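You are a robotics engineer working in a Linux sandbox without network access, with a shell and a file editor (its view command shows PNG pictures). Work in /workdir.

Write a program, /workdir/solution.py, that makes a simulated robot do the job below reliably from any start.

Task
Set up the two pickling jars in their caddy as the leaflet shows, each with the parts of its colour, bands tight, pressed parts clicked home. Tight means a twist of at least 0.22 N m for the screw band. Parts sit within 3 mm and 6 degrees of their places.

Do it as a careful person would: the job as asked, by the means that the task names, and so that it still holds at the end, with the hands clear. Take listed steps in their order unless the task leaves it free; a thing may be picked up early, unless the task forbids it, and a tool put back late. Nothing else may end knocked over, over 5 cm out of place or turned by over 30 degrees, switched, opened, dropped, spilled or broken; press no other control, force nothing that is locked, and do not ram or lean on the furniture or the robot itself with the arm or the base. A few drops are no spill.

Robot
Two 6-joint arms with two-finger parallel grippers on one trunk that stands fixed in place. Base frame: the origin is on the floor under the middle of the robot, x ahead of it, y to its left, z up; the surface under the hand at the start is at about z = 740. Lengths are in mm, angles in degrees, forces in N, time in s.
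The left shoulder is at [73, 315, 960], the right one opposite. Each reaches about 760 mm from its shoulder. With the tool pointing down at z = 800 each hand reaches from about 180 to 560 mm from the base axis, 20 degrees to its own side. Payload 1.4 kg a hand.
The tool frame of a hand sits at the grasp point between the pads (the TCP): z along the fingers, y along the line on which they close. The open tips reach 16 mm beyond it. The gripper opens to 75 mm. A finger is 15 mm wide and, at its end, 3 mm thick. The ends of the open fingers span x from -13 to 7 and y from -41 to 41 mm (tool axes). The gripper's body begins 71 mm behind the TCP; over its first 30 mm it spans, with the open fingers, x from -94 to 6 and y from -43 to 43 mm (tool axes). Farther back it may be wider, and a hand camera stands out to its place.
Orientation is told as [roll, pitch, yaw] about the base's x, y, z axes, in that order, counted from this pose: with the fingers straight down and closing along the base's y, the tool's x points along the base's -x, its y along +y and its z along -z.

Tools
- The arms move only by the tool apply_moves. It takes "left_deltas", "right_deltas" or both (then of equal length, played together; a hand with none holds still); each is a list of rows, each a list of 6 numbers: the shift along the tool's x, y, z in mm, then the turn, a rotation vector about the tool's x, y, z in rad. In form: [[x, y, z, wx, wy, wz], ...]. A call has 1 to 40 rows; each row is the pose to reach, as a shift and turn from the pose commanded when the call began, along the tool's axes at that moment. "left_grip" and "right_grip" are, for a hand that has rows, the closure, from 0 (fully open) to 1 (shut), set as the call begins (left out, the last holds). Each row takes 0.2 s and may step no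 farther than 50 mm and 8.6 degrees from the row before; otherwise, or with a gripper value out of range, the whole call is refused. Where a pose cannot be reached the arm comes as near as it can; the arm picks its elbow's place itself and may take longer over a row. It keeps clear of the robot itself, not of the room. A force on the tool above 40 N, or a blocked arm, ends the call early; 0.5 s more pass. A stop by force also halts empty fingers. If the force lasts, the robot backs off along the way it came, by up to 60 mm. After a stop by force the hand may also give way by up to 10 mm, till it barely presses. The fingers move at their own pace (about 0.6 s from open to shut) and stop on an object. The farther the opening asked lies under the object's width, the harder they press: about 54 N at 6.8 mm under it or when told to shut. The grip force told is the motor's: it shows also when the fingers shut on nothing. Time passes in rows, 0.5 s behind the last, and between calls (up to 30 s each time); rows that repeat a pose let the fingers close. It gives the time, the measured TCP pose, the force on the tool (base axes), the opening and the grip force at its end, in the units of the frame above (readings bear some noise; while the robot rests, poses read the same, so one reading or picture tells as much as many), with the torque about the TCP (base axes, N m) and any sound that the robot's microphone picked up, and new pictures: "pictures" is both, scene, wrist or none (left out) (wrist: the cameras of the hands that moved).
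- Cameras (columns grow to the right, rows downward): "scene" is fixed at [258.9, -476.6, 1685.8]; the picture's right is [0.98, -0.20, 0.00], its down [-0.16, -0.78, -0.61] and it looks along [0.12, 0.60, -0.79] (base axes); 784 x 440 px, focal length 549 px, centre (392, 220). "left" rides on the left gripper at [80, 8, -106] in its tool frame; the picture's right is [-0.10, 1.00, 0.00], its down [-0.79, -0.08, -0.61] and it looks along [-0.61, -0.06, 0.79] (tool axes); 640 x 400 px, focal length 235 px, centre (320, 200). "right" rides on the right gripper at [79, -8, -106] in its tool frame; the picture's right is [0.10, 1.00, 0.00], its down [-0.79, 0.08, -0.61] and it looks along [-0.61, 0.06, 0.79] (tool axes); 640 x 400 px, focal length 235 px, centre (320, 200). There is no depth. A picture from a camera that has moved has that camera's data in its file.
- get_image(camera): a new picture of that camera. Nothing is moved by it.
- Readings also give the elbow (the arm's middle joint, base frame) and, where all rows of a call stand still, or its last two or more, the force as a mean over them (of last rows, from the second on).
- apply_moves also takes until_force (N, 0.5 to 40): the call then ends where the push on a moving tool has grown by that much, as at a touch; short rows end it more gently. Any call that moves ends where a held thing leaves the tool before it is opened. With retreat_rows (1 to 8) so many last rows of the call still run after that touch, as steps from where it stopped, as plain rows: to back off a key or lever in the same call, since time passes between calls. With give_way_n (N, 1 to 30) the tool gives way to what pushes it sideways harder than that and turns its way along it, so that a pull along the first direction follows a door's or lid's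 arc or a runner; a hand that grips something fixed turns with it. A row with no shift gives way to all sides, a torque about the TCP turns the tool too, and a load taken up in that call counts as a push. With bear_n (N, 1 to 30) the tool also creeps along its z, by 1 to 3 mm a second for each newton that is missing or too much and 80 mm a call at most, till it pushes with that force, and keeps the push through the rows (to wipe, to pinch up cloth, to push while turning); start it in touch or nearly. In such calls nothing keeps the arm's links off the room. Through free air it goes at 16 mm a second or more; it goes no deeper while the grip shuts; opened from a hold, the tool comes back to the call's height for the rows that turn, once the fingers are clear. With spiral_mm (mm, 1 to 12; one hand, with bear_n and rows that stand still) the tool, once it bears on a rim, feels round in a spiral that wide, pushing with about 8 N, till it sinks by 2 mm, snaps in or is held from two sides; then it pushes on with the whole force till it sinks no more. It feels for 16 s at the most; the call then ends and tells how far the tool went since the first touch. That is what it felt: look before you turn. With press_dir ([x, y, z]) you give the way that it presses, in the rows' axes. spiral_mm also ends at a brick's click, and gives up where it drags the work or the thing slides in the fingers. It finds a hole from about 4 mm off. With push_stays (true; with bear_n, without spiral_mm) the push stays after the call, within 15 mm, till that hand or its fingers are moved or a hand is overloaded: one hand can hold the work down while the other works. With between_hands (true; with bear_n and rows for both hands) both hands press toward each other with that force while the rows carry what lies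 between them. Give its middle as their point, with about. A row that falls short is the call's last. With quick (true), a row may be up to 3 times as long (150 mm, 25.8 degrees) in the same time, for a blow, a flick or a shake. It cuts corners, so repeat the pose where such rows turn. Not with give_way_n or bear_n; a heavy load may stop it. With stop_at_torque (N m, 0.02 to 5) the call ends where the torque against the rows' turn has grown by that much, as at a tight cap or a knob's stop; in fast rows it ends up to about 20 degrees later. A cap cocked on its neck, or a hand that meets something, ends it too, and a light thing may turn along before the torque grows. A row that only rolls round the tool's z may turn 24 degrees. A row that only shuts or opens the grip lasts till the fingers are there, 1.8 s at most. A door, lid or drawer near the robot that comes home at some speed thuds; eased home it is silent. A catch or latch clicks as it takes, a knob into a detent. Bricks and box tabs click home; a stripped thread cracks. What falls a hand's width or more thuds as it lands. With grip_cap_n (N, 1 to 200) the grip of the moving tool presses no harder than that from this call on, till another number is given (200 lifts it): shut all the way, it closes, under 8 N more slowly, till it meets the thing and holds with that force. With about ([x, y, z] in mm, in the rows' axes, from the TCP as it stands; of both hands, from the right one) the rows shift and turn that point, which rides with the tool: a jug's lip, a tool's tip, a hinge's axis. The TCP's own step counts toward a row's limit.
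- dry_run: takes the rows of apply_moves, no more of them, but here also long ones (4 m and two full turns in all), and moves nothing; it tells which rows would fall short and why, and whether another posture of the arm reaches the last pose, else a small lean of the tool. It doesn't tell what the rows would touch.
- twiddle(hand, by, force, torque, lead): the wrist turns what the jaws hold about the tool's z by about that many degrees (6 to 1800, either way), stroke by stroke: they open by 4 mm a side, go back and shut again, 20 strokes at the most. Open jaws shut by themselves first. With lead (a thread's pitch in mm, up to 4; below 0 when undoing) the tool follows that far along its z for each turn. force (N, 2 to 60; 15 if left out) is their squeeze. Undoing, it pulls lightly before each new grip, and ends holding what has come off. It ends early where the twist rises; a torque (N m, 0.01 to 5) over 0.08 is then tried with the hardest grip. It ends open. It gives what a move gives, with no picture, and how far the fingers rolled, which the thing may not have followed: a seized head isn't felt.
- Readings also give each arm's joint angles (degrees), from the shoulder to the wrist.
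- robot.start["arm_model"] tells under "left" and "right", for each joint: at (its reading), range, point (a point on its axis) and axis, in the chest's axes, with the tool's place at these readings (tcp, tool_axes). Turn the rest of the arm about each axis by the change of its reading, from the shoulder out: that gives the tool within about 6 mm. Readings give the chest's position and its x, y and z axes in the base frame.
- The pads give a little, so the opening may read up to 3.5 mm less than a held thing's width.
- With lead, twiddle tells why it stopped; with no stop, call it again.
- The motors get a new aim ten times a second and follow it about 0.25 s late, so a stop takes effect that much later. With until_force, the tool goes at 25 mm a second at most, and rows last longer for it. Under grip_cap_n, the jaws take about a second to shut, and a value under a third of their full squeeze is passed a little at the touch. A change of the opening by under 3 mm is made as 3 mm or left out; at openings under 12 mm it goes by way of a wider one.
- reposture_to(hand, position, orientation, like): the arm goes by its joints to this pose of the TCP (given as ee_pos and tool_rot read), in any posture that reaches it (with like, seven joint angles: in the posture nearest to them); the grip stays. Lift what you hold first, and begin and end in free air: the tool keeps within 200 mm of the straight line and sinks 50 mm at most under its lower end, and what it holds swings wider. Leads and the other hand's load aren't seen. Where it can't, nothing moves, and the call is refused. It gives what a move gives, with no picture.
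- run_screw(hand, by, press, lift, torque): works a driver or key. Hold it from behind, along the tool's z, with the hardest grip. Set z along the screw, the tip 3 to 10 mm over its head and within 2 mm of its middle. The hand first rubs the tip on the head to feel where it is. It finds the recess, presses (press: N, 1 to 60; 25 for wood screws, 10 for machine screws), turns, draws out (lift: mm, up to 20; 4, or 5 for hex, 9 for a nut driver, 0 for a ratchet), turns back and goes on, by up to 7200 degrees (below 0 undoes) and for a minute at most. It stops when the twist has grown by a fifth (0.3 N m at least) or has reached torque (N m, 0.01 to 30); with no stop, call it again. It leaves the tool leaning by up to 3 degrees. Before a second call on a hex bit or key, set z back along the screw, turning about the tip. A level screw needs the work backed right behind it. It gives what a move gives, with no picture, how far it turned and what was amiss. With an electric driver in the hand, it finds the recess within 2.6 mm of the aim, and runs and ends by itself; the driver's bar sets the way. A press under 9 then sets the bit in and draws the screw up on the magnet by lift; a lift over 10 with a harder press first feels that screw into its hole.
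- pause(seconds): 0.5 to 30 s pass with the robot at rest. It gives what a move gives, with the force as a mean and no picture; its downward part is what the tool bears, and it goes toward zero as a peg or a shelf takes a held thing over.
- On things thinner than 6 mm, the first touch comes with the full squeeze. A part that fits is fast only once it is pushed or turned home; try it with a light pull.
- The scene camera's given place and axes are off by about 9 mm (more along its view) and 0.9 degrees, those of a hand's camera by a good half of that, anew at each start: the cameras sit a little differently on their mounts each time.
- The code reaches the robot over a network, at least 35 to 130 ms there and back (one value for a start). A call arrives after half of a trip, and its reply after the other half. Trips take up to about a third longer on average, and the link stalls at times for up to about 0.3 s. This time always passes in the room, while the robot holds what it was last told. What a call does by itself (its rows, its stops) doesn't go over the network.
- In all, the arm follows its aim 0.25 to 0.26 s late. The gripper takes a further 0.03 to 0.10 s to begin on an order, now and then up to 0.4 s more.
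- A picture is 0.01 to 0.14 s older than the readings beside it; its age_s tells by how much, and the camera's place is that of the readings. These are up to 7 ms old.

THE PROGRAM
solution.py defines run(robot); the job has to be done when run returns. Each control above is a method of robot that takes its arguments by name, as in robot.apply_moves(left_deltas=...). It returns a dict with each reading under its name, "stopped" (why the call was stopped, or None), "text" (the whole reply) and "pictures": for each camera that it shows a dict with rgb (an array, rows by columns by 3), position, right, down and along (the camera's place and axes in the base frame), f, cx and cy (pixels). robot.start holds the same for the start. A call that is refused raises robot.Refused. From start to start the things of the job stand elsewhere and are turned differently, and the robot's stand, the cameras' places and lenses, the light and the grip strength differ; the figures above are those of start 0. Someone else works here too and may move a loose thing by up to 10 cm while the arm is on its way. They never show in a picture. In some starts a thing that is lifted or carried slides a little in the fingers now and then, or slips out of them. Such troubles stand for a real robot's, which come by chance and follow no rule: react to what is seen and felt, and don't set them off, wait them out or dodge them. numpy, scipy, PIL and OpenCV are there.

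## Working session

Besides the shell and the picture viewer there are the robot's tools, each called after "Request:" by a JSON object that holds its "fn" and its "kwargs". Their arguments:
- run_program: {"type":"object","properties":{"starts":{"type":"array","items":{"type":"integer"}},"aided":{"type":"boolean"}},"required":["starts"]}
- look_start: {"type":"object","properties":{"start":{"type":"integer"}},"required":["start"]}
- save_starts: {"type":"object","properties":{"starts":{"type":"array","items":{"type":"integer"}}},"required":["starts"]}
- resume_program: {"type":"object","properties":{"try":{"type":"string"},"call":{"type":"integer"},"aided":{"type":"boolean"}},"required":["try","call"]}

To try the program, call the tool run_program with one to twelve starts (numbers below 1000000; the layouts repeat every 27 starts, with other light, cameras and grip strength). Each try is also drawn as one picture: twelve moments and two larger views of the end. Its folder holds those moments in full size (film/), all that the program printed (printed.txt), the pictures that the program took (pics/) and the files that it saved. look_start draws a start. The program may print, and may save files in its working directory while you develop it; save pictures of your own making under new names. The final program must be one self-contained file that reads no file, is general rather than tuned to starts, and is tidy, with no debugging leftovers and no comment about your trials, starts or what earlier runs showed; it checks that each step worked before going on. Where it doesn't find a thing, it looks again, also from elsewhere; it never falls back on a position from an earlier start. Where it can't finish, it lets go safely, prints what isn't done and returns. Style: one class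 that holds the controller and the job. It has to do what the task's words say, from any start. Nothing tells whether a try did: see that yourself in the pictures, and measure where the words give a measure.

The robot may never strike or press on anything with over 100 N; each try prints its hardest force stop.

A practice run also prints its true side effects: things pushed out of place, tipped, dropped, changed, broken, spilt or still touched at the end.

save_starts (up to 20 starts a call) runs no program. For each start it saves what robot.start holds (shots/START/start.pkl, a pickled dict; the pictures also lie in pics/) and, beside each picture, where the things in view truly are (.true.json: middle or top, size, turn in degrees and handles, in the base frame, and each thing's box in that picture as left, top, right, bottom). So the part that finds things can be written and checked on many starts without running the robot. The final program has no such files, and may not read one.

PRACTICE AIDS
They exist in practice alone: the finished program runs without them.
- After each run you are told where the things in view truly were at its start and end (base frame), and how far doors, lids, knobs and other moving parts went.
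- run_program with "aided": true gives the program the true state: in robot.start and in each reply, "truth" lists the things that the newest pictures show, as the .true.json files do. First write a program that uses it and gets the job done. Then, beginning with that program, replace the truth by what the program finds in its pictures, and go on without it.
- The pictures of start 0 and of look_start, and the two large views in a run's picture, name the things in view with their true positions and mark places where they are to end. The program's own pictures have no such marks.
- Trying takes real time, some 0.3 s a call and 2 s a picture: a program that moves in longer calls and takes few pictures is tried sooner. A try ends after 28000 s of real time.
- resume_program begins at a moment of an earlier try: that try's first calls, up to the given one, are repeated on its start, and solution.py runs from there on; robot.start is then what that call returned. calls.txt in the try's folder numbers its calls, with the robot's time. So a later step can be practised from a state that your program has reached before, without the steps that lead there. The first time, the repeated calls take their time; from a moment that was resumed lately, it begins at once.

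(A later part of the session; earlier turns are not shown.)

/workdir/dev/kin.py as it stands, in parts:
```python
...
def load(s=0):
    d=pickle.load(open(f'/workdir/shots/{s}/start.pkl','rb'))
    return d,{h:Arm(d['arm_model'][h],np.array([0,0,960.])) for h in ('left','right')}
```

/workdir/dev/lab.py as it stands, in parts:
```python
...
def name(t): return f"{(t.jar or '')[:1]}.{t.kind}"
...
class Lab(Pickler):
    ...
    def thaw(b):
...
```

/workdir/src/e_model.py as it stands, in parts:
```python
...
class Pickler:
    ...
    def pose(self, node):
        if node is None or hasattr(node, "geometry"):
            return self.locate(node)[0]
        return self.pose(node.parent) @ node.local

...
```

View /workdir/v/a.png

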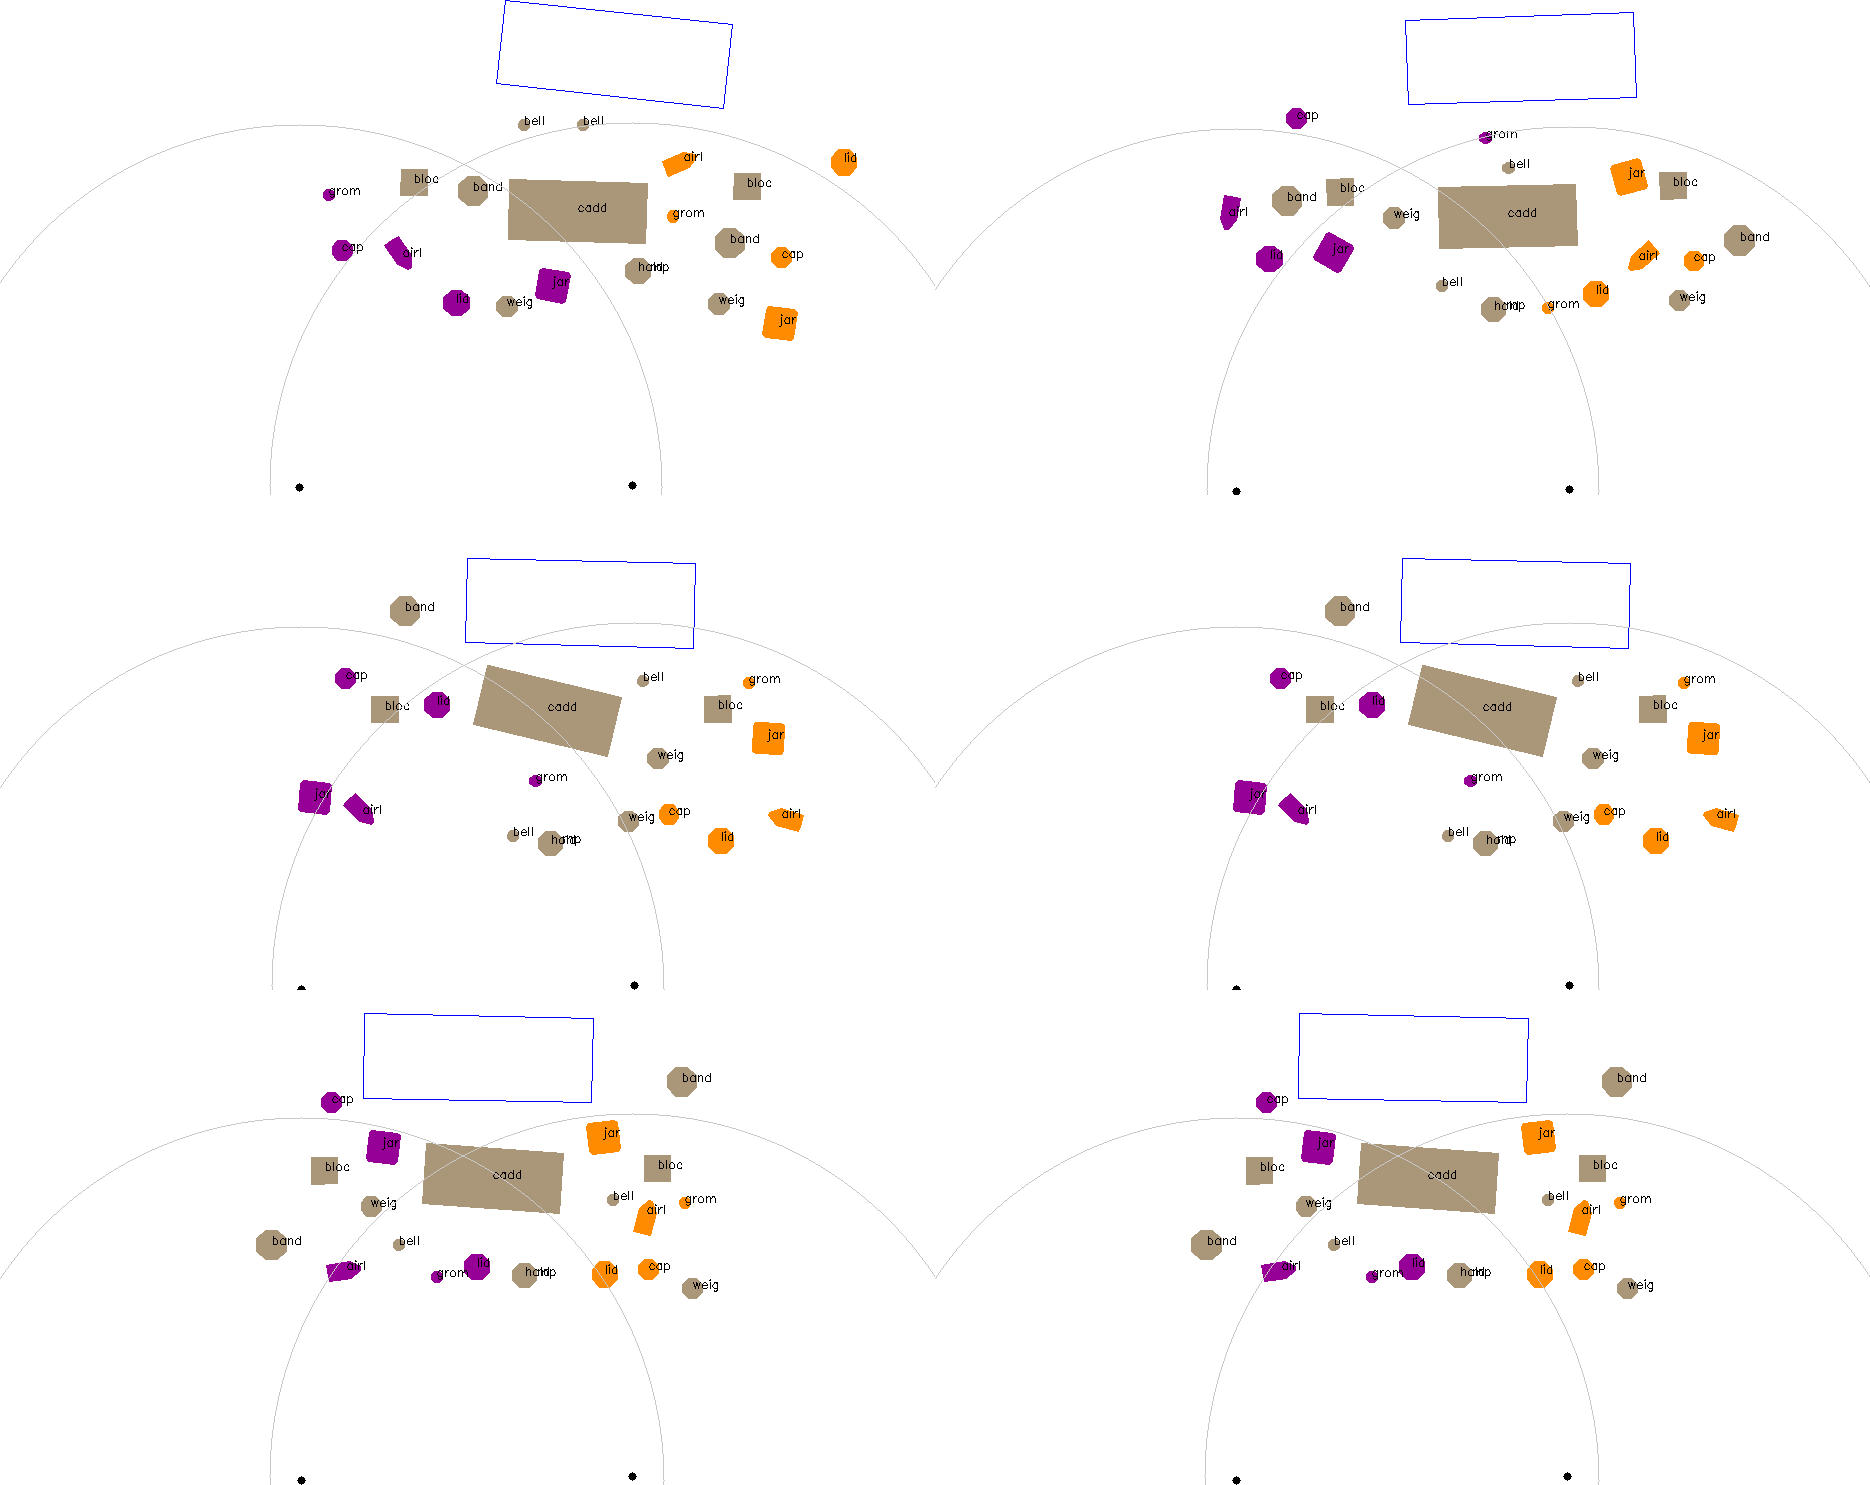

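```bash
cd /workdir/dev; grep -c . /dev/null; for r in 28 29 32 33 34 35 46; do grep -E 'BARRED|plan .* cost ([1-9][0-9])' ../runs/028_start$r/log.txt | cut -c1-150 | head -5 | sed "s/^/$r /"; done; python - <<'E'
from why import *
import glob
for r in (28,29,32,33,34,35,46):
    for f in sorted(glob.glob(f'/workdir/runs/028_start{r}/look_*.pkl'),key=lambda f:int(f.split('_')[-1][:-4])):
        c=Lab.thaw(zlib.decompress(pickle.load(open(f,'rb'))[0]))
        for a in c.arms:
            if a.held and abs(a.held.local[1,2])>.12: print(r,f.split('_')[-1],name(a.held),'skew',np.degrees(np.arcsin(a.held.local[1,2])).round(),'tool roll',np.degrees(np.arcsin(c.pose(a)[2,1])).round(),a.opening)
E
```

```text
0
29  plan p.airlock left cost 10.4 [473. 294. 910.] yaw -255 lean 15 -> seat [474. 273. 906.] yaw -102 lean 0 (2.8s)
32  plan p.band left cost 10.9 [662. 245. 759.] yaw 0 lean -30 -> seat [453.  -1. 862.] yaw -35 lean -30 (2.7s)
33  plan o.band left cost 17.5 [645. 102. 759.] yaw -15 lean -35 -> RELAY [495.   3. 759.] yaw -32 lean -35 (2.4s)
33  plan o.band left cost 13.3 held -> RELAY [494.   4. 758.] yaw -32 lean -35 (1.4s)
34  plan p.lid left cost 10.7 [663.  85. 764.] yaw -30 lean -50 -> seat [ 431. -235.  872.] yaw -57 lean -50 (2.7s)
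34  plan p.grommet right cost 11.3 [ 393. -292.  959.] yaw -10 lean -30 -> seat [ 435. -242.  884.] yaw -89 lean 5 (3.0s)
34  plan p.grommet right cost 11.5 [ 387. -294.  961.] yaw -10 lean -58 -> seat [ 433. -239.  885.] yaw -60 lean -20 (3.1s)
34  plan p.grommet right cost 13.7 [ 391. -295.  964.] yaw -10 lean -17 -> seat [ 435. -244.  886.] yaw -89 lean 20 (3.0s)
34  plan p.grommet right cost 13.8 [ 390. -293.  960.] yaw -11 lean -37 -> seat [ 434. -241.  884.] yaw -74 lean -0 (3.0s)
35  plan p.band left cost 20.6 [664. 568. 758.] yaw 35 lean -45 -> seat [484. 322. 861.] yaw 13 lean -45 (1.7s)
35  plan p.band left cost 16.3 [607. 623. 759.] yaw 15 lean -40 -> seat [484. 322. 861.] yaw 13 lean -40 (1.8s)
35  plan p.band left cost 13.3 held -> seat [485. 323. 860.] yaw 13 lean -41 (1.2s)
35  plan o.grommet right cost 13.3 [672. -57. 764.] yaw 20 lean -50 -> seat [488. 183. 883.] yaw 42 lean -50 (2.7s)
35  plan p.airlock left cost 11.5 [503. 434. 765.] yaw 77 lean 10 -> RELAY [324. 394. 766.] yaw -239 lean 10 (5.8s)
```

```bash
cd /workdir; ls; wc -l src/*; cat src/a_head.py src/b_shapes.py
```

```text
build.sh
dev
pics
runs
shots
solution.py
src
src_v1
start0
v
   177 src/a_head.py
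   161 src/b_shapes.py
   238 src/c_vision.py
    76 src/d_hand.py
   499 src/e_model.py
   213 src/f_move.py
   136 src/g_plan.py
   249 src/h_work.py
   205 src/i_job.py
  1954 total
"""Sets up the two pickling jars in their caddy, step by step as the leaflet shows.

One Kalman filter holds the pose of every thing together with the errors of both arms and their
cameras; each hand picture updates it by fitting the outlines of the things' shapes to the edges.
Grasps, places to hand things over and paths are searched anew from that model before each move.
The arms are soft, so a push is commanded as the joint offsets that yield the wanted force.
Lengths are in mm, angles in rad unless they are given to np.radians, forces in N.
"""
from contextlib import contextmanager, suppress
from itertools import product
from types import SimpleNamespace

import cv2
import numpy as np
from scipy.spatial.transform import Rotation

cv2.setNumThreads(1)

TABLE = 740.0
TRUNK = np.array([135.0, 420.0, 1000.0])
UP = np.array([0.0, 0.0, 1.0])
DOWN = np.diag([-1.0, 1.0, -1.0])


class Record(SimpleNamespace):
    """Named values; a record equals only itself."""

    __eq__, __ne__, __hash__ = object.__eq__, object.__ne__, object.__hash__


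# ---------------------------------------------------------------- poses

def frame(p=(0, 0, 0), R=np.eye(3)):
    p, R = np.asarray(p, float), np.asarray(R, float)
    T = np.zeros(np.broadcast_shapes(p.shape[:-1], R.shape[:-2]) + (4, 4))
    T[..., :3, :3], T[..., :3, 3], T[..., 3, 3] = R, p, 1
    return T


def spin(axis, angle):
    c, s = np.cos(angle), np.sin(angle)
    i, j = (axis + 1) % 3, (axis + 2) % 3
    R = np.zeros(np.shape(angle) + (3, 3))
    R[..., axis, axis], R[..., i, i], R[..., j, j], R[..., i, j], R[..., j, i] = 1, c, c, -s, s
    return R


def inverse(T):
    R = np.swapaxes(T[..., :3, :3], -1, -2)
    return frame(-(R @ T[..., :3, 3:])[..., 0], R)


def apply(T, points):
    return points @ np.swapaxes(T[..., :3, :3], -1, -2) + T[..., None, :3, 3]


def step_to_pose(step):
    return frame(step[..., :3], Rotation.from_rotvec(step[..., 3:]).as_matrix())


def pose_to_step(T):
    return np.concatenate([T[..., :3, 3], Rotation.from_matrix(T[..., :3, :3]).as_rotvec()], -1)


def adjoint(T):
    R = T[:3, :3]
    return np.block([[R, np.cross(T[:3, 3], R.T).T], [np.zeros((3, 3)), R]])


def heading(v):
    return np.arctan2(v[..., 1], v[..., 0])


def wrapped(angle):
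    return (angle + np.pi) % (2 * np.pi) - np.pi


def length(v):
    return np.linalg.norm(v, axis=-1)


def ramp(x, low, high):
    return np.clip((x - low) / (high - low), 0, 1)


def doubt(shift, turn):
    """Covariance of a pose from its spreads in mm and degrees."""
    return np.diag(np.r_[np.broadcast_to(shift, 3), np.radians(np.broadcast_to(turn, 3))] ** 2)


# ---------------------------------------------------------------- arms

JOINTS = [0, 1, 3, 4, 5, 6]
AXES = [2, 1, 1, 1, 0, 2]
REST = np.radians([0, 0, 90, 90, 90, 0])
STIFFNESS = np.array([80.0, 80.0, 80.0, 10.0, 10.0, 10.0])
FRICTION = np.radians([0.19, 0.6, 0.41, 0.3, 0.36, 0.34])
# Spread of the joints' reading errors: offset, drift, play under load, flex per N m, backlash.
JOINT_DOUBT = np.radians([[1.5, 1.5, 1.5, 4.0, 2.0, 2.0],
                          [0.07, 0.04, 0.05, 0.12, 0.12, 0.1],
                          [0.0, 0.0, 0.0, 0.4, 0.25, 0.0],
                          [0.03, 0.05, 0.15, 0.6, 0.4, 0.0],
                          [0.15, 0.03, 0.03, 0.05, 0.08, 0.1]])


def arm_geometry(model, chest):
    """Joint centres, signs and limits, with the angles counted from the posture REST."""
    points = np.array(model["point"])[JOINTS] + chest
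    axes = np.array(model["axis"])[JOINTS]
    tcp = np.array(model["tcp"]) + chest
    back = REST - np.radians(model["at"])[JOINTS]
    for i in range(6):
        R = Rotation.from_rotvec(axes[i] * back[i]).as_matrix()
        points[i + 1:] = (points[i + 1:] - points[i]) @ R.T + points[i]
        axes[i + 1:] = axes[i + 1:] @ R.T
        tcp = R @ (tcp - points[i]) + points[i]
    points = points.round()
    points[4] = points[5] = points[5, 0], points[5, 1], points[4, 2]
    sign = np.sign(axes[range(6), AXES])
    limits = np.sort(sign[:, None] * (np.radians(model["range"])[JOINTS] - REST[:, None]), axis=1)
    limits[2:4, 0] = np.radians([-71, -165])
    return Record(points=points, tcp=tcp, sign=sign, limits=limits)


def links(geometry, q):
    """Poses of the six joints and of the tool."""
    T, poses = np.eye(4), []
    for i, offset in enumerate(np.diff(geometry.points, axis=0, prepend=0)):
        T = T @ frame(offset, spin(AXES[i], q[..., i]))
        poses.append(T)
    return np.stack(poses + [T @ frame(geometry.tcp - geometry.points[5], DOWN)], axis=-3)


def tool_at(geometry, q):
    return links(geometry, q)[..., 6, :, :]


def joints_for(geometry, T):
    """Inverse kinematics; a pose out of reach yields the arm stretched toward it."""
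    R = T[..., :3, :3] @ DOWN
    wrist = T[..., :3, 3] - R @ (geometry.tcp - geometry.points[5]) - geometry.points[0]
    swing = heading(wrist)
    M = spin(2, -swing) @ R
    slope = np.arctan2(M[..., 0, 2], M[..., 2, 2])
    stub, upper, fore, drop = np.diff(geometry.points[:5], axis=0) @ [1, 0, 1j]
    reach = length(wrist[..., :2]) + 1j * wrist[..., 2] - stub - drop * np.exp(-1j * slope)
    cosine = (abs(reach) ** 2 - abs(upper) ** 2 - abs(fore) ** 2) / (2 * abs(upper * fore))
    elbow = np.maximum(np.arccos(np.clip(cosine, -1, 1)) + np.angle(fore / upper), geometry.limits[2, 0])
    shoulder = np.angle((upper + fore * np.exp(-1j * elbow)) / reach)
    return np.stack([swing, shoulder, elbow, wrapped(slope - shoulder - elbow),
                     -np.arcsin(np.clip(M[..., 1, 2], -1, 1)), np.arctan2(M[..., 1, 0], M[..., 1, 1])], -1)


def joint_axes(poses):
    return np.stack([poses[..., i, :3, axis] for i, axis in enumerate(AXES)], axis=-2)


def torques(poses, point, force):
    """Joint torques (N m) of a force that acts at a point of the last link."""
    lever = (point[..., None, :] - poses[..., :6, :3, 3]) / 1000
    return (np.cross(lever, np.asarray(force)[..., None, :]) * joint_axes(poses)).sum(-1)


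def gravity_torques(poses):
    P = poses[..., :3, 3]
    hand = (poses[..., 6, :, :] @ [-44, 0, -100, 1])[..., :3]
    centres = [(P[..., i, :] + P[..., i + 1, :]) / 2 for i in (1, 2, 3)] + [P[..., 5, :], hand]
    return sum(torques(poses, centre, -9.81 * mass * UP) * (np.arange(6) <= i + 1)
               for i, (centre, mass) in enumerate(zip(centres, (1.4, 1.0, 0.45, 0.4, 0.7))))


def error_terms(geometry, q, load, slack):
    """What each row of JOINT_DOUBT is multiplied by, at a posture and a load on the tool."""
    poses = links(geometry, q)
    torque = gravity_torques(poses) + torques(poses, poses[..., 6, :3, 3], load)
    return np.stack(np.broadcast_arrays(1.0, 1.0, np.tanh(torque / 0.1), torque, slack), axis=-2)


# ---------------------------------------------------------------- shapes

def solid(profile, core=(0, 0), at=(0, 0), hole=False):
    """A rectangle of half sizes core, grown by the radius that the profile gives for each height."""
    r, z = np.array(profile, float).T
    return Record(r=r, z=z, rising=z + 1e-4 * np.arange(len(z)), core=np.array(core, float),
                  at=np.array(at, float), hole=hole)


def ring(s, i, count=24):
    angle = (np.arange(count) + 0.5) * 2 * np.pi / count
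    way = np.c_[np.cos(angle), np.sin(angle)]
    return np.c_[s.at + s.core * np.sign(way) + s.r[i] * way, np.full(count, s.z[i])]


def patches(solids):
    """Convex pieces that add to a silhouette, or cut from it, as pairs of corners and value."""
    return [(np.vstack([ring(s, i), ring(s, min(i + 1, len(s.r) - 1))]), int(not s.hole))
            for s in solids for i in range(max(len(s.r) - 1, 1))]


def finger_patches(opening):
    points = np.vstack([FINGER, [[7, 64, -68], [-90, 38, -62]]]) + [0, opening / 2 - 37.5, 0]
    return [(piece * [1, side, 1], 1) for piece in (points[1:6], points[[0, 1, 5, 6, 7]]) for side in (-1, 1)]


def shape(solids, lines=(), tinted=None, glass=(), clear_above=-1, **rest):
    """Opaque solids, lines drawn on them, the part that shows the thing's colour, and glass round them."""
    hull = glass or [s for s in solids if not s.hole]
    height = max(s.z[-1] for s in hull)
    radius = max(length(s.core) + s.r.max() for s in hull)
    return Record(solids=solids, lines=[np.array(line, float) for line in lines], glass=glass, hull=hull, clear_above=clear_above,
                  tinted=patches(tinted or [s for s in solids if not s.hole]), height=height, radius=radius,
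                  middle=UP * height / 2, bound=np.hypot(radius, height / 2), **rest)


def rectangle(centre, u, v):
    return [np.add(centre, np.multiply(u, a) + np.multiply(v, b))
            for a, b in ((-1, -1), (1, -1), (1, 1), (-1, 1), (-1, -1))]


POCKETS = {"purple": -68.0, "orange": 68.0}
TAG_Y = -43.7
LABEL = np.array([0, -29.1, 49.0])
LEAFLET = np.array([[0, 207.5, 0], [0, -207.5, 0], [153, -207.5, 250], [153, 207.5, 250]])
FINGER = np.array([[6, 62.6, -52], [6, 45.4, -11.6], [5.6, 40.7, 16.1], [5.6, 38, 16.1],
                   [-7.4, 37.6, 14.6], [-47, 39.5, -31]])

SHAPES = {
    "caddy": shape(
        [solid([(0, 0), (0, 34)], (125, 55)), solid([(10.4, 10), (10.4, 34)], hole=True)]
        + [solid([(2, 10), (2, 32), (4, 34)], (28, 28), (x, 0), hole=True) for x in POCKETS.values()],
        [rectangle((x, TAG_Y, 34), (28.4, 0, 0), (0, 6.9, 0)) for x in POCKETS.values()], turns=2),
    "jar": shape(
        [solid([(5.5, 4), (5.5, 73.3)], (20.7, 20.7))], [rectangle(LABEL, (21, 0, 0), (0, 0, 12))],
        glass=[solid([(8.5, 0), (8.5, 79)], (20.5, 20.5)), solid([(25, 79), (25, 102)])], clear_above=65, turns=4),
    "weight": shape([solid([(18.8, 0), (20, 2), (20, 8.7), (6.8, 8.7), (6.8, 25.6), (4.8, 27.5)])], turns=0),
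    "lid": shape([solid([(19.5, 0), (21, 4.8), (25, 4.8), (25, 7.3), (11.9, 7.3), (11.9, 18)]),
                  solid([(7, 0), (7, 16), (8.2, 18)], hole=True)], turns=0),
    "band": shape([solid([(29, 0), (29, 12.7), (28, 15)]),
                   solid([(25.5, 0), (25.5, 13), (20.3, 13), (20.3, 15)], hole=True)],
                  tinted=[solid([(29, 13), (28, 15)]), solid([(20.3, 14)], hole=True)], turns=0),
    "grommet": shape([solid([(5.4, 0), (7, 2), (7, 8), (11, 8), (11, 17)]),
                      solid([(3.7, 0), (3.7, 16), (4.7, 17)], hole=True)], turns=0),
    "airlock": shape([solid([(2.4, 0), (3.4, 1), (3.4, 13), (7.3, 13), (16.5, 18.3), (16.5, 21.9),
                             (4.1, 21.9), (4.1, 50.3), (2.5, 52)])],
                     glass=[solid([(3.4, 0), (3.4, 18.3)]), solid([(16.5, 18.3), (16.5, 60)])], turns=0),
    "bell": shape([solid([(11, 0), (11, 28.8), (6, 30)]), solid([(9.5, 0), (9.5, 28)], hole=True)], turns=0),
    "cap": shape([solid([(19.5, 0), (19.5, 12.4), (10, 14)]), solid([(17, 0), (17, 11)], hole=True)], turns=0),
    "tamper": shape([solid([(10, 0), (10, 32), (6.9, 46), (6.9, 70), (11, 81), (11, 98), (7, 104)])], turns=0),
    "holder": shape([solid([(24, 0), (24, 11), (19.7, 30)]), solid([(11, 11), (11, 30)], hole=True)], turns=0),
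    "block": shape([solid([(0, 0), (0, 21.5)], (24, 24)), solid([(3.9, 5), (3.9, 21.5)], hole=True)], turns=4),
    "fingers": Record(solids=[], glass=[], clear_above=-99, lines=[FINGER, FINGER * [1, -1, 1]], tinted=finger_patches(75),
                      middle=np.zeros(3), bound=60),
}
HOLDER_FLOOR = 11.0
SHAPES["stand"] = shape(SHAPES["holder"].hull + [solid(np.c_[s.r, s.z + HOLDER_FLOOR]) for s in SHAPES["tamper"].hull],
                        turns=0)


def corners(form):
    return np.vstack([ring(s, i, 8) for s in form.hull for i in range(len(s.r))])


def radial(s, P):
    d = np.abs(P[..., :2] - s.at) - s.core
    x, y = d[..., 0], d[..., 1]
    return np.hypot(np.maximum(x, 0), np.maximum(y, 0)) + np.minimum(np.maximum(x, y), 0)


def inside(solids, P, skin=0.15):
    result, z = np.zeros(P.shape[:-1], bool), P[..., 2]
    for s in solids:
        beyond = radial(s, P) - np.interp(z, s.rising, s.r)
        if s.hole:
            result &= (beyond > skin) | (z < s.z[0] - skin) | (z > s.z[-1] + skin)
        else:
            result |= (beyond < -skin) & (z > s.z[0] + skin) & (z < s.z[-1] - skin)
    return result


def distance(form, P):
    """About how far points in a shape's frame lie from its hull; below zero inside."""
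    result = np.inf
    for s in form.hull:
        out = radial(s, P)
        for r, low, high in zip(np.maximum(s.r[:-1], s.r[1:]), s.z[:-1], s.z[1:]):
            if high > low:
                x, y = out - r, np.maximum(low - P[..., 2], P[..., 2] - high)
                result = np.minimum(result, np.hypot(np.maximum(x, 0), np.maximum(y, 0)) + np.minimum(np.maximum(x, y), 0))
    return result


def outline(solids, lines, eye, spacing):
    """Points and tangents along lines, along the creases of solids and along their limbs as seen from eye."""
    points, tangents = [], []
    segments = [pair for line in lines for pair in zip(line[:-1], line[1:])]
    for s in solids:
        for i, (r, z) in enumerate(zip(s.r, s.z)):
            if s.core.any():
                for k, side in product((0, 1), (-1, 1)):
                    along, across = np.eye(3)[k], np.eye(3)[1 - k]
                    middle = np.r_[s.at, z] + side * (s.core[1 - k] + r) * across
                    segments.append((middle - s.core[k] * along, middle + s.core[k] * along))
            if r > 2:
                points.append(ring(s, i, 4 * int(np.clip(1.6 * r / spacing, 1 if s.core.any() else 3, 18))))
                outward = points[-1][:, :2] - s.at
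                tangents.append(np.cross(UP, np.c_[outward - s.core * np.sign(outward), np.zeros(len(outward))]))
            if s.hole or i == 0 or z - s.z[i - 1] < 2.5:
                continue
            if s.core.any():
                sideways = np.array([-eye[1], eye[0]]) / (length(eye[:2]) + 1e-6)
                ways = [sideways, -sideways] if r else np.array(list(product((-1, 1), (-1, 1))))
            else:
                slope = (r - s.r[i - 1]) / (z - s.z[i - 1])
                cosine = (r + slope * (eye[2] - z)) / (length(eye[:2]) + 1e-6)
                angles = heading(eye) + np.arccos(cosine) * np.array([-1, 1]) if abs(cosine) < 1 else []
                ways = [np.array([np.cos(angle), np.sin(angle)]) for angle in angles]
            segments += [[np.r_[s.core * np.sign(way) + s.r[j] * way, s.z[j]] for j in (i - 1, i)] for way in ways]
    for start, end in segments:
        count = int(np.clip(length(end - start) / spacing, 1, 40))
        points.append(start + (np.arange(count)[:, None] + 0.5) / count * (end - start))
        tangents.append(np.tile(end - start, (count, 1)))
    tangents = np.vstack(tangents)
    return np.vstack(points), tangents / length(tangents)[:, None]


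RAY = np.r_[0.6, 1.2, 2:12:1.5, 12:60:3, 60:260:10]


def hidden(form, points, eye):
    """Which points the shape hides from eye, both given in its own frame."""
    way = (eye - points) / length(eye - points)[:, None]
    nearest = ((form.middle - points) * way).sum(1)
    passing = (length(points + nearest[:, None] * way - form.middle) < form.bound) & (nearest > -form.bound)
    steps = np.maximum(nearest[passing] - form.bound, 0)[:, None] + RAY[RAY < 2 * form.bound]
    result = np.zeros(len(points), bool)
    result[passing] = inside(form.solids, points[passing, None] + steps[..., None] * way[passing, None]).any(1)
    return result
```

```bash
cd /workdir; cat src/c_vision.py src/d_hand.py
```

```text
# ---------------------------------------------------------------- pictures

# How far a pixel is of a colour, from its log red/green, log blue/green and log brightness,
# each counted from that of the table.
TINTS = {
    "table": lambda r, b, l: ramp(r, 0.06, 0.03) * ramp(b, 0.15, 0.08),
    "purple": lambda r, b, l: ramp(np.minimum(r, b), 0.1, 0.4),
    "orange": lambda r, b, l: ramp(np.minimum(r - 0.1, -b), 0.15, 0.45),
    "carrot": lambda r, b, l: ramp(r, 0.15, 0.35) * ramp(b, -0.05, -0.2),
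    "cabbage": lambda r, b, l: ramp(r, 0.1, 0.3) * ramp(b, -0.05, 0.1),
    "brown": lambda r, b, l: ramp(r, 0.25, 0.45),
    "wood": lambda r, b, l: ramp(r, 0.1, 0.22) * ramp(r, 0.55, 0.45) * ramp(b, -0.1, -0.22),
    "white": lambda r, b, l: ramp(r, 0.02, 0.06) * ramp(r, 0.38, 0.3) * ramp(b, -0.19, -0.11) * ramp(l, -0.7, -0.4),
    "dark": lambda r, b, l: ramp(l, -0.6, -1.0) * ramp(r, 0.0, 0.05) * ramp(r, 0.4, 0.3),
    "metal": lambda r, b, l: ramp(r, 0.03, 0.11) * ramp(r, 0.45, 0.35) * ramp(abs(b), 0.3, 0.2),
}


def develop(view, green):
    """Gives a view its colour ratios, counted from the table's colour nearby; returns the table's mean colour."""
    logs = np.log(cv2.GaussianBlur(view.rgb.astype(np.float32), (0, 0), 0.7) + 4)
    ratios = np.dstack([logs[..., 0] - logs[..., 1], logs[..., 2] - logs[..., 1], logs.mean(2)])
    lit = ~view.mask & (view.rgb[..., 1] > 24)
    greenest = min(np.percentile(ratios[..., 0] + ~lit, 3), green[0] + 0.05)
    table = lit & (ratios[..., 0] < greenest + 0.05) & (abs(ratios[..., 1] - green[1]) < 0.2)
    if table.sum() > 4000:
        green = np.median(ratios[table], axis=0)
    ratios -= green
    for _ in range(5):
        table = lit & (ratios[..., 0] < 0.035) & (abs(ratios[..., 1]) < 0.2)
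        small = cv2.resize(np.dstack([ratios * table[..., None], table]).astype(np.float32), None,
                           fx=0.125, fy=0.125, interpolation=cv2.INTER_AREA)
        small = cv2.GaussianBlur(small, (0, 0), 2.5)
        ratios -= cv2.resize(small[..., :3] / (small[..., 3:] + 0.1), table.shape[::-1])
    view.ratios, view.tints = ratios.astype(np.float16), {}
    return green


def tint(view, colour):
    if colour not in view.tints:
        share = TINTS[colour](*np.moveaxis(view.ratios.astype(np.float32), 2, 0))
        view.tints[colour] = np.uint8(255 * share)
    return view.tints[colour]


def project(view, P):
    return P[..., :2] / np.maximum(P[..., 2:], 5) * view.f + view.centre


def sample(image, uv):
    """Interpolated values at pixels given as rows x columns x 2; zero outside the image."""
    return cv2.remap(image, uv.astype(np.float32), None, cv2.INTER_LINEAR).astype(np.float32)


def in_sight(view, P, masked=True):
    """Which points, given in the camera's frame, lie in the picture and not behind the gripper."""
    uv = project(view, P)
    size = np.array(view.mask.shape[::-1])
    column, row = np.moveaxis(np.clip(uv, 0, size - 1).astype(int), -1, 0)
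    return (P[..., 2] > 20) & ((uv > 4) & (uv < size - 5)).all(-1) & ~(view.mask[row, column] & masked)


def silhouette(view, pieces, A):
    """The pixels that convex pieces cover when their pose in the camera's frame is A."""
    image = np.zeros(view.mask.shape, np.uint8)
    for points, value in pieces:
        P = apply(A, points)
        if P[:, 2].max() > 20:
            uv = np.clip(project(view, P), -2000, 2000)
            outward = uv - uv.mean(0)
            hull = cv2.convexHull(np.int32(16 * uv - 8 * outward / (length(outward)[:, None] + 0.5)))
            cv2.fillConvexPoly(image, hull, value, shift=4)
    return image


def grown(image, pixels):
    return cv2.dilate(np.uint8(image), np.ones((2 * pixels + 1,) * 2, np.uint8)) > 0


def gripper_mask(view, tool, opening):
    """The pixels that the gripper covers when its pose in the camera's frame is tool."""
    body = np.array(list(product((7, -94), (-45, 45), (-62, -100))) + list(product((-15,), (-35, 35), (-150,))))
    return grown(silhouette(view, finger_patches(opening) + [(body, 1)], tool), 3)


def pixel_rates(view, A, points, tangents):
    """Pixels and normals of outline points, and how far along the normals a step of the pose moves them."""
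    P = apply(A, points)
    uv = project(view, P)
    along = project(view, P + 0.1 * tangents @ A[:3, :3].T) - uv
    normal = along[:, ::-1] * [1, -1] / (length(along)[:, None] + 1e-9)
    rate = np.c_[normal, -(normal * P[:, :2]).sum(1) / P[:, 2]] * view.f / P[:, 2:] @ A[:3, :3]
    return uv, normal, np.c_[rate, np.cross(points, rate)]


def colour_steps(share, uv, inward, reach):
    """Offsets along inward to where a colour begins, and how clearly it does."""
    offsets = np.arange(-reach, reach + 0.1, 0.5)
    profile = sample(share, uv[:, None] + np.arange(-reach - 3, reach + 3.1, 0.5)[:, None] * inward[:, None]) / 255
    total = np.cumsum(profile, axis=1)
    rise = (total[:, 12:] - 2 * total[:, 6:-6] + total[:, :-12]) / 6
    best = (rise * np.exp(-0.5 * (offsets / reach) ** 2)).argmax(1)
    return offsets[best] + 0.25, ramp(rise[np.arange(len(best)), best], 0.15, 0.6)


def edge_steps(view, uv, normal, reach):
    """Offsets along normal to the nearest edge, and how clear it is."""
    offsets = np.arange(-reach - 1.5, reach + 1.6, 0.5)
    line = uv[:, None] + offsets[:, None] * normal[:, None]
    along = (normal[:, ::-1] * [1, -1])[:, None]
    profile = np.sqrt(sum(sample(view.rgb, line + k * along) for k in (-1, 0, 1)) / 3 + 2)
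    slope = profile[:, 4:] + profile[:, 3:-1] - profile[:, 1:-3] - profile[:, :-4]
    grey = slope.mean(-1, keepdims=True)
    strength = np.sqrt(grey[..., 0] ** 2 + 4 * ((slope - grey) ** 2).mean(-1)) / 2
    before, here, after, offsets = strength[:, :-2], strength[:, 1:-1], strength[:, 2:], offsets[3:-3]
    score = ((here >= before) & (here >= after)) * np.minimum(here, 1.5) * np.exp(-0.5 * (offsets / (0.6 * reach)) ** 2)
    best = np.arange(len(uv)), score.argmax(1)
    fine = (before - after)[best] / np.minimum((before - 2 * here + after)[best], -1e-6) / 4
    return offsets[best[1]] + np.clip(fine, -0.25, 0.25), (score[best] > 0) * ramp(here[best], 0.25, 0.85)


def sides(view, pieces, A, points, tangents):
    """For outline points, the sign of the normal that leads into the silhouette; zero off its border."""
    uv, normal, _ = pixel_rates(view, A, points, tangents)
    cover = sample(255 * silhouette(view, pieces, A), uv[:, None] + [[1.5], [-1.5]] * normal[:, None])
    return np.round((cover[:, 0] - cover[:, 1]) / 255)


def edges(view, form, A):
    """Points and tangents of the edges that a shape may show; glass shows its silhouette alone."""
    eye = inverse(A)[:3, 3]
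    spacing = 3.5 * length(eye - form.middle) / view.f
    points, tangents = outline(form.solids, form.lines, eye, spacing)
    if form.glass:
        more, along = outline(form.glass, [], eye, spacing)
        border = sides(view, patches(form.glass), A, more, along) != 0
        return np.vstack([points, more[border]]), np.vstack([tangents, along[border]])
    return points, tangents


def fit(view, form, colour, A, expected, covariance, visible, coarse=True):
    """Fits a shape to the picture, from the pose A on and held toward the expected one.

    A coarse fit goes by the colour first, and is left out where the nearest edges would do as well.
    Gives the pose, the quadratic form of its fit there, the share of the outline that lies on
    edges and the share that has the right colour inside; None if too little of it is in sight.
    """
    points = np.vstack([piece for piece, _ in form.tinted])[::7]
    points = points[in_sight(view, apply(A, points), False)]
    if len(points) == 0:
        return None
    rates = pixel_rates(view, A, points, np.cross(points - form.middle, inverse(A)[:3, 3]) / 1e4)[2]
    reach = min(3 * np.sqrt((rates @ covariance * rates).sum(1).mean()), 16) * coarse
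    if coarse and reach < 3:
        return None
    reaches = [round(r) for r in (reach, reach * 0.6, reach * 0.35, 3.0) if 3 <= r <= reach] + [2.0, 1.5, 1.5]
    for turn, reach in enumerate(reaches):
        if turn == 0 or reach == 2:
            points, tangents = edges(view, form, A)
            seen = visible(points, A)
            if seen.sum() < 12:
                return None
            points, tangents = points[seen], tangents[seen]
            side = sides(view, form.tinted, A, points, tangents) * (points[:, 2] > form.clear_above)
        uv, normal, rates = pixel_rates(view, A, points, tangents)
        if reach > 2:
            offsets, clear = colour_steps(tint(view, colour), uv, side[:, None] * normal, reach)
            offsets = offsets * side
        else:
            offsets, clear = edge_steps(view, uv, normal, reach)
        done, step = pose_to_step(inverse(expected) @ A), np.zeros(6)
        for scale in (reach, reach / 2, reach / 3):
            weight = clear / (1 + ((offsets - rates @ step) / scale) ** 2) / (0.4 * reach) ** 2
            H, b = rates.T * weight @ rates, rates.T @ (weight * offsets)
            step = covariance @ np.linalg.solve(np.eye(6) + H @ covariance, b + H @ done) - done
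        A = A @ step_to_pose(step)
    inner = (uv + 2 * side[:, None] * normal)[side != 0]
    coloured, bare = (sample(tint(view, c), inner[None]).mean() / 255 for c in (colour, "table")) if len(inner) > 5 else (1, 0)
    support = np.mean(clear * (abs(offsets - rates @ step) < 0.8))
    damping = np.linalg.inv(np.eye(6) + H @ doubt(0.1 + length(A[:3, 3]) / 1200, 0.3 + 20 / form.bound))
    return Record(A=A, H=damping @ H, b=damping @ (b - H @ step), count=len(points), coloured=coloured,
                  support=support, merit=support - 0.35 - 0.6 * max(0.5 - max(coloured, 0.35 * (1 - bare)), 0))


def misfit(fitted, expected, covariance):
    """How unlikely a fit is, in squared spreads, for a pose that was expected with this covariance."""
    offset = pose_to_step(inverse(fitted.A) @ expected)
    pull = fitted.b - fitted.H @ offset
    cost = offset @ fitted.H @ offset - 2 * fitted.b @ offset
    return cost - pull @ covariance @ np.linalg.solve(np.eye(6) + fitted.H @ covariance, pull)


def on_plane(view, camera, uv, height):
    way = (uv - view.centre) / view.f @ camera[:3, :2].T + camera[:3, 2]
    return camera[:3, 3] + way * (height - camera[2, 3]) / np.minimum(way[..., 2:], -1e-3)


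def sightings(view, camera, form, colour, stances, ignored):
    """Poses on the table at which a shape, in one of its stances, covers a patch of its colour."""
    patches = np.uint8((tint(view, colour) > 127) & ~ignored)
    count, labels, boxes, centres = cv2.connectedComponentsWithStats(patches)
    found = []
    for label in range(1, count):
        left, top, width, height, area = boxes[label]
        height_of_middle = TABLE + apply(stances[0], form.middle[None])[0, 2]
        spot = on_plane(view, camera, centres[label], height_of_middle)
        size = 2 * form.bound * view.f / max(apply(inverse(camera), spot[None])[0, 2], 20)
        if area < 25 or length(spot - camera[:3, 3]) > 750 or not 0.3 * size < np.hypot(width, height) < 2.4 * size:
            continue
        corner = np.maximum([left, top] - np.int32(size / 2), 0)
        window = np.s_[corner[1]:top + height + int(size / 2), corner[0]:left + width + int(size / 2)]
        part = Record(f=view.f, centre=view.centre - corner, mask=ignored[window])
        patch, tried = labels[window] == label, []
        if tint(view, "table")[window][grown(patch, 5) & ~grown(patch, 2)].mean() < 60:
            continue
        for stance in stances:
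            place = spot * [1, 1, 0] + TABLE * UP
            for _ in range(3):
                pose = frame(place) @ stance
                whole = silhouette(part, form.tinted, inverse(camera) @ pose) > 0
                cover = whole & ~part.mask
                if not cover.any():
                    break
                middle = np.argwhere(cover).mean(0)[::-1]
                place = place + spot - on_plane(part, camera, middle, height_of_middle)
            else:
                hit = (cover & patch).sum()
                overlap = hit / (cover.sum() + area - hit)
                framed = in_sight(view, apply(inverse(camera) @ pose, corners(form)), False)
                shown = cover.sum() / whole.sum() * framed.mean()
                tried.append(Record(view=view, camera=camera, pose=pose, overlap=overlap, shown=shown, area=area))
        best = max(tried, key=lambda t: t.overlap, default=None)
        if best and best.overlap > 0.3 and best.shown > 0.5:
            best.pixels = np.nonzero(labels == label)
            found.append(best)
    return found


# ---------------------------------------------------------------- the hand

PAD = np.array([-1.0, 0.0, 9.0])
OPEN = 75.0
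# Balls that fill the hand, as x, y, z and radius; a finger's y is counted from the face of its pad.
FINGER_BALLS = np.array([
    [4, 1.5, 14, 2], [3, 2.5, 7, 3], [2, 3.5, -2, 4], [1, 4.5, -12, 5], [-2, 8, -27, 8], [-6, 11, -44, 12],
    [-7, 13, -62, 14], [-6, 1.5, 13, 2], [-10, 2, 6, 2.5], [-17, 2.5, -2, 3], [-25, 3, -11, 3.5], [-33, 4, -20, 4],
    [-44, 5, -32, 5], [-58, 5, -45, 6], [-75, 5, -55, 7], [-88, 4, -62, 6], [-25, 8, -40, 9], [-35, 10, -60, 12],
    [-58, 8, -62, 9]])
BODY_BALLS = np.array([[x, y, -86, 18] for x in (-10, -44, -78) for y in (-29, 0, 29)] + [
    [-44, 0, -122, 38], [-44, 0, -166, 42], [87, 0, -115, 25], [55, 0, -135, 18], [20, 0, -140, 18]])
ARM_RADII = np.array([45, 40, 40])


def hand_balls(opening):
    finger = FINGER_BALLS + [0, opening / 2, 0, 0]
    return np.vstack([finger, finger * [1, -1, 1, 1], BODY_BALLS])


def arm_balls(poses):
    """Centres of balls round the wrist and the forearm."""
    elbow, wrist = poses[..., 2, :3, 3], poses[..., 3, :3, 3]
    return np.stack([wrist, 0.7 * wrist + 0.3 * elbow, 0.4 * wrist + 0.6 * elbow], axis=-2)


def hand_pose(point, yaw, pitch):
    """The tool's pose with the pads at a point; below zero, pitch swings the fingers ahead."""
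    return frame(point, spin(2, yaw) @ spin(1, pitch) @ DOWN) @ frame(-PAD)


def lean(tool):
    """A tool's pitch in degrees."""
    return np.degrees(np.arctan2(tool[..., 2, 0], -tool[..., 2, 2]))


def rolled(tools, angles):
    """Tools turned about their pads so that one finger sinks and the other rises."""
    pads = apply(tools, PAD[None])[..., 0, :]
    turns = np.cross(tools[..., :3, 1], UP) * angles[..., None]
    return frame(pads, Rotation.from_rotvec(turns.reshape(-1, 3)).as_matrix().reshape(turns.shape + (3,))) @ frame(-pads) @ tools


def raised(T, height):
    return frame(np.multiply.outer(height, UP)) @ T


def joint_margin(geometry, q):
    return np.minimum(q - geometry.limits[:, 0], geometry.limits[:, 1] - q).min(-1)


def trunk_gap(geometry, q, balls):
    """How far the hand stays from the zone that the robot keeps clear round its trunk."""
    P = abs(apply(tool_at(geometry, q), balls[:, :3]))
    return (length(np.maximum(P - TRUNK, 0)) - balls[:, 3]).min(-1) - 32


def paced(geometry, postures, speed):
    """Rows of postures along a path, with a soft start and end, at a speed in mm a row."""
    postures = np.array(postures)
    turns = np.degrees(abs(np.diff(postures, axis=0)))
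    shifts = length(np.diff(tool_at(geometry, postures)[:, :3, 3], axis=0))
    way = np.r_[0, np.cumsum(np.max([turns.max(1) / 3, turns.sum(1) / 7, shifts / speed], axis=0) + 1e-6)]
    count = int(way[-1] + min(way[-1], 2) + 1)
    steps = np.minimum(np.minimum(np.arange(1, count + 1), np.arange(count, 0, -1)), 3)
    return np.column_stack([np.interp(np.cumsum(steps) * way[-1] / steps.sum(), way, q) for q in postures.T])


def subdivided(geometry, start, commands):
    """The commands within the joints' limits, with rows put in where a step would be too long."""
    commands = np.clip(np.vstack([start, commands]), *geometry.limits.T)
    tools = tool_at(geometry, commands)
    steps = pose_to_step(inverse(tools[:-1]) @ tools[1:])
    counts = 1 + np.maximum(length(steps[:, :3]) / 47, length(steps[:, 3:]) / 0.14).astype(int)
    return np.vstack([np.linspace(a, b, count + 1)[1:] for a, b, count in zip(commands, commands[1:], counts)])
```

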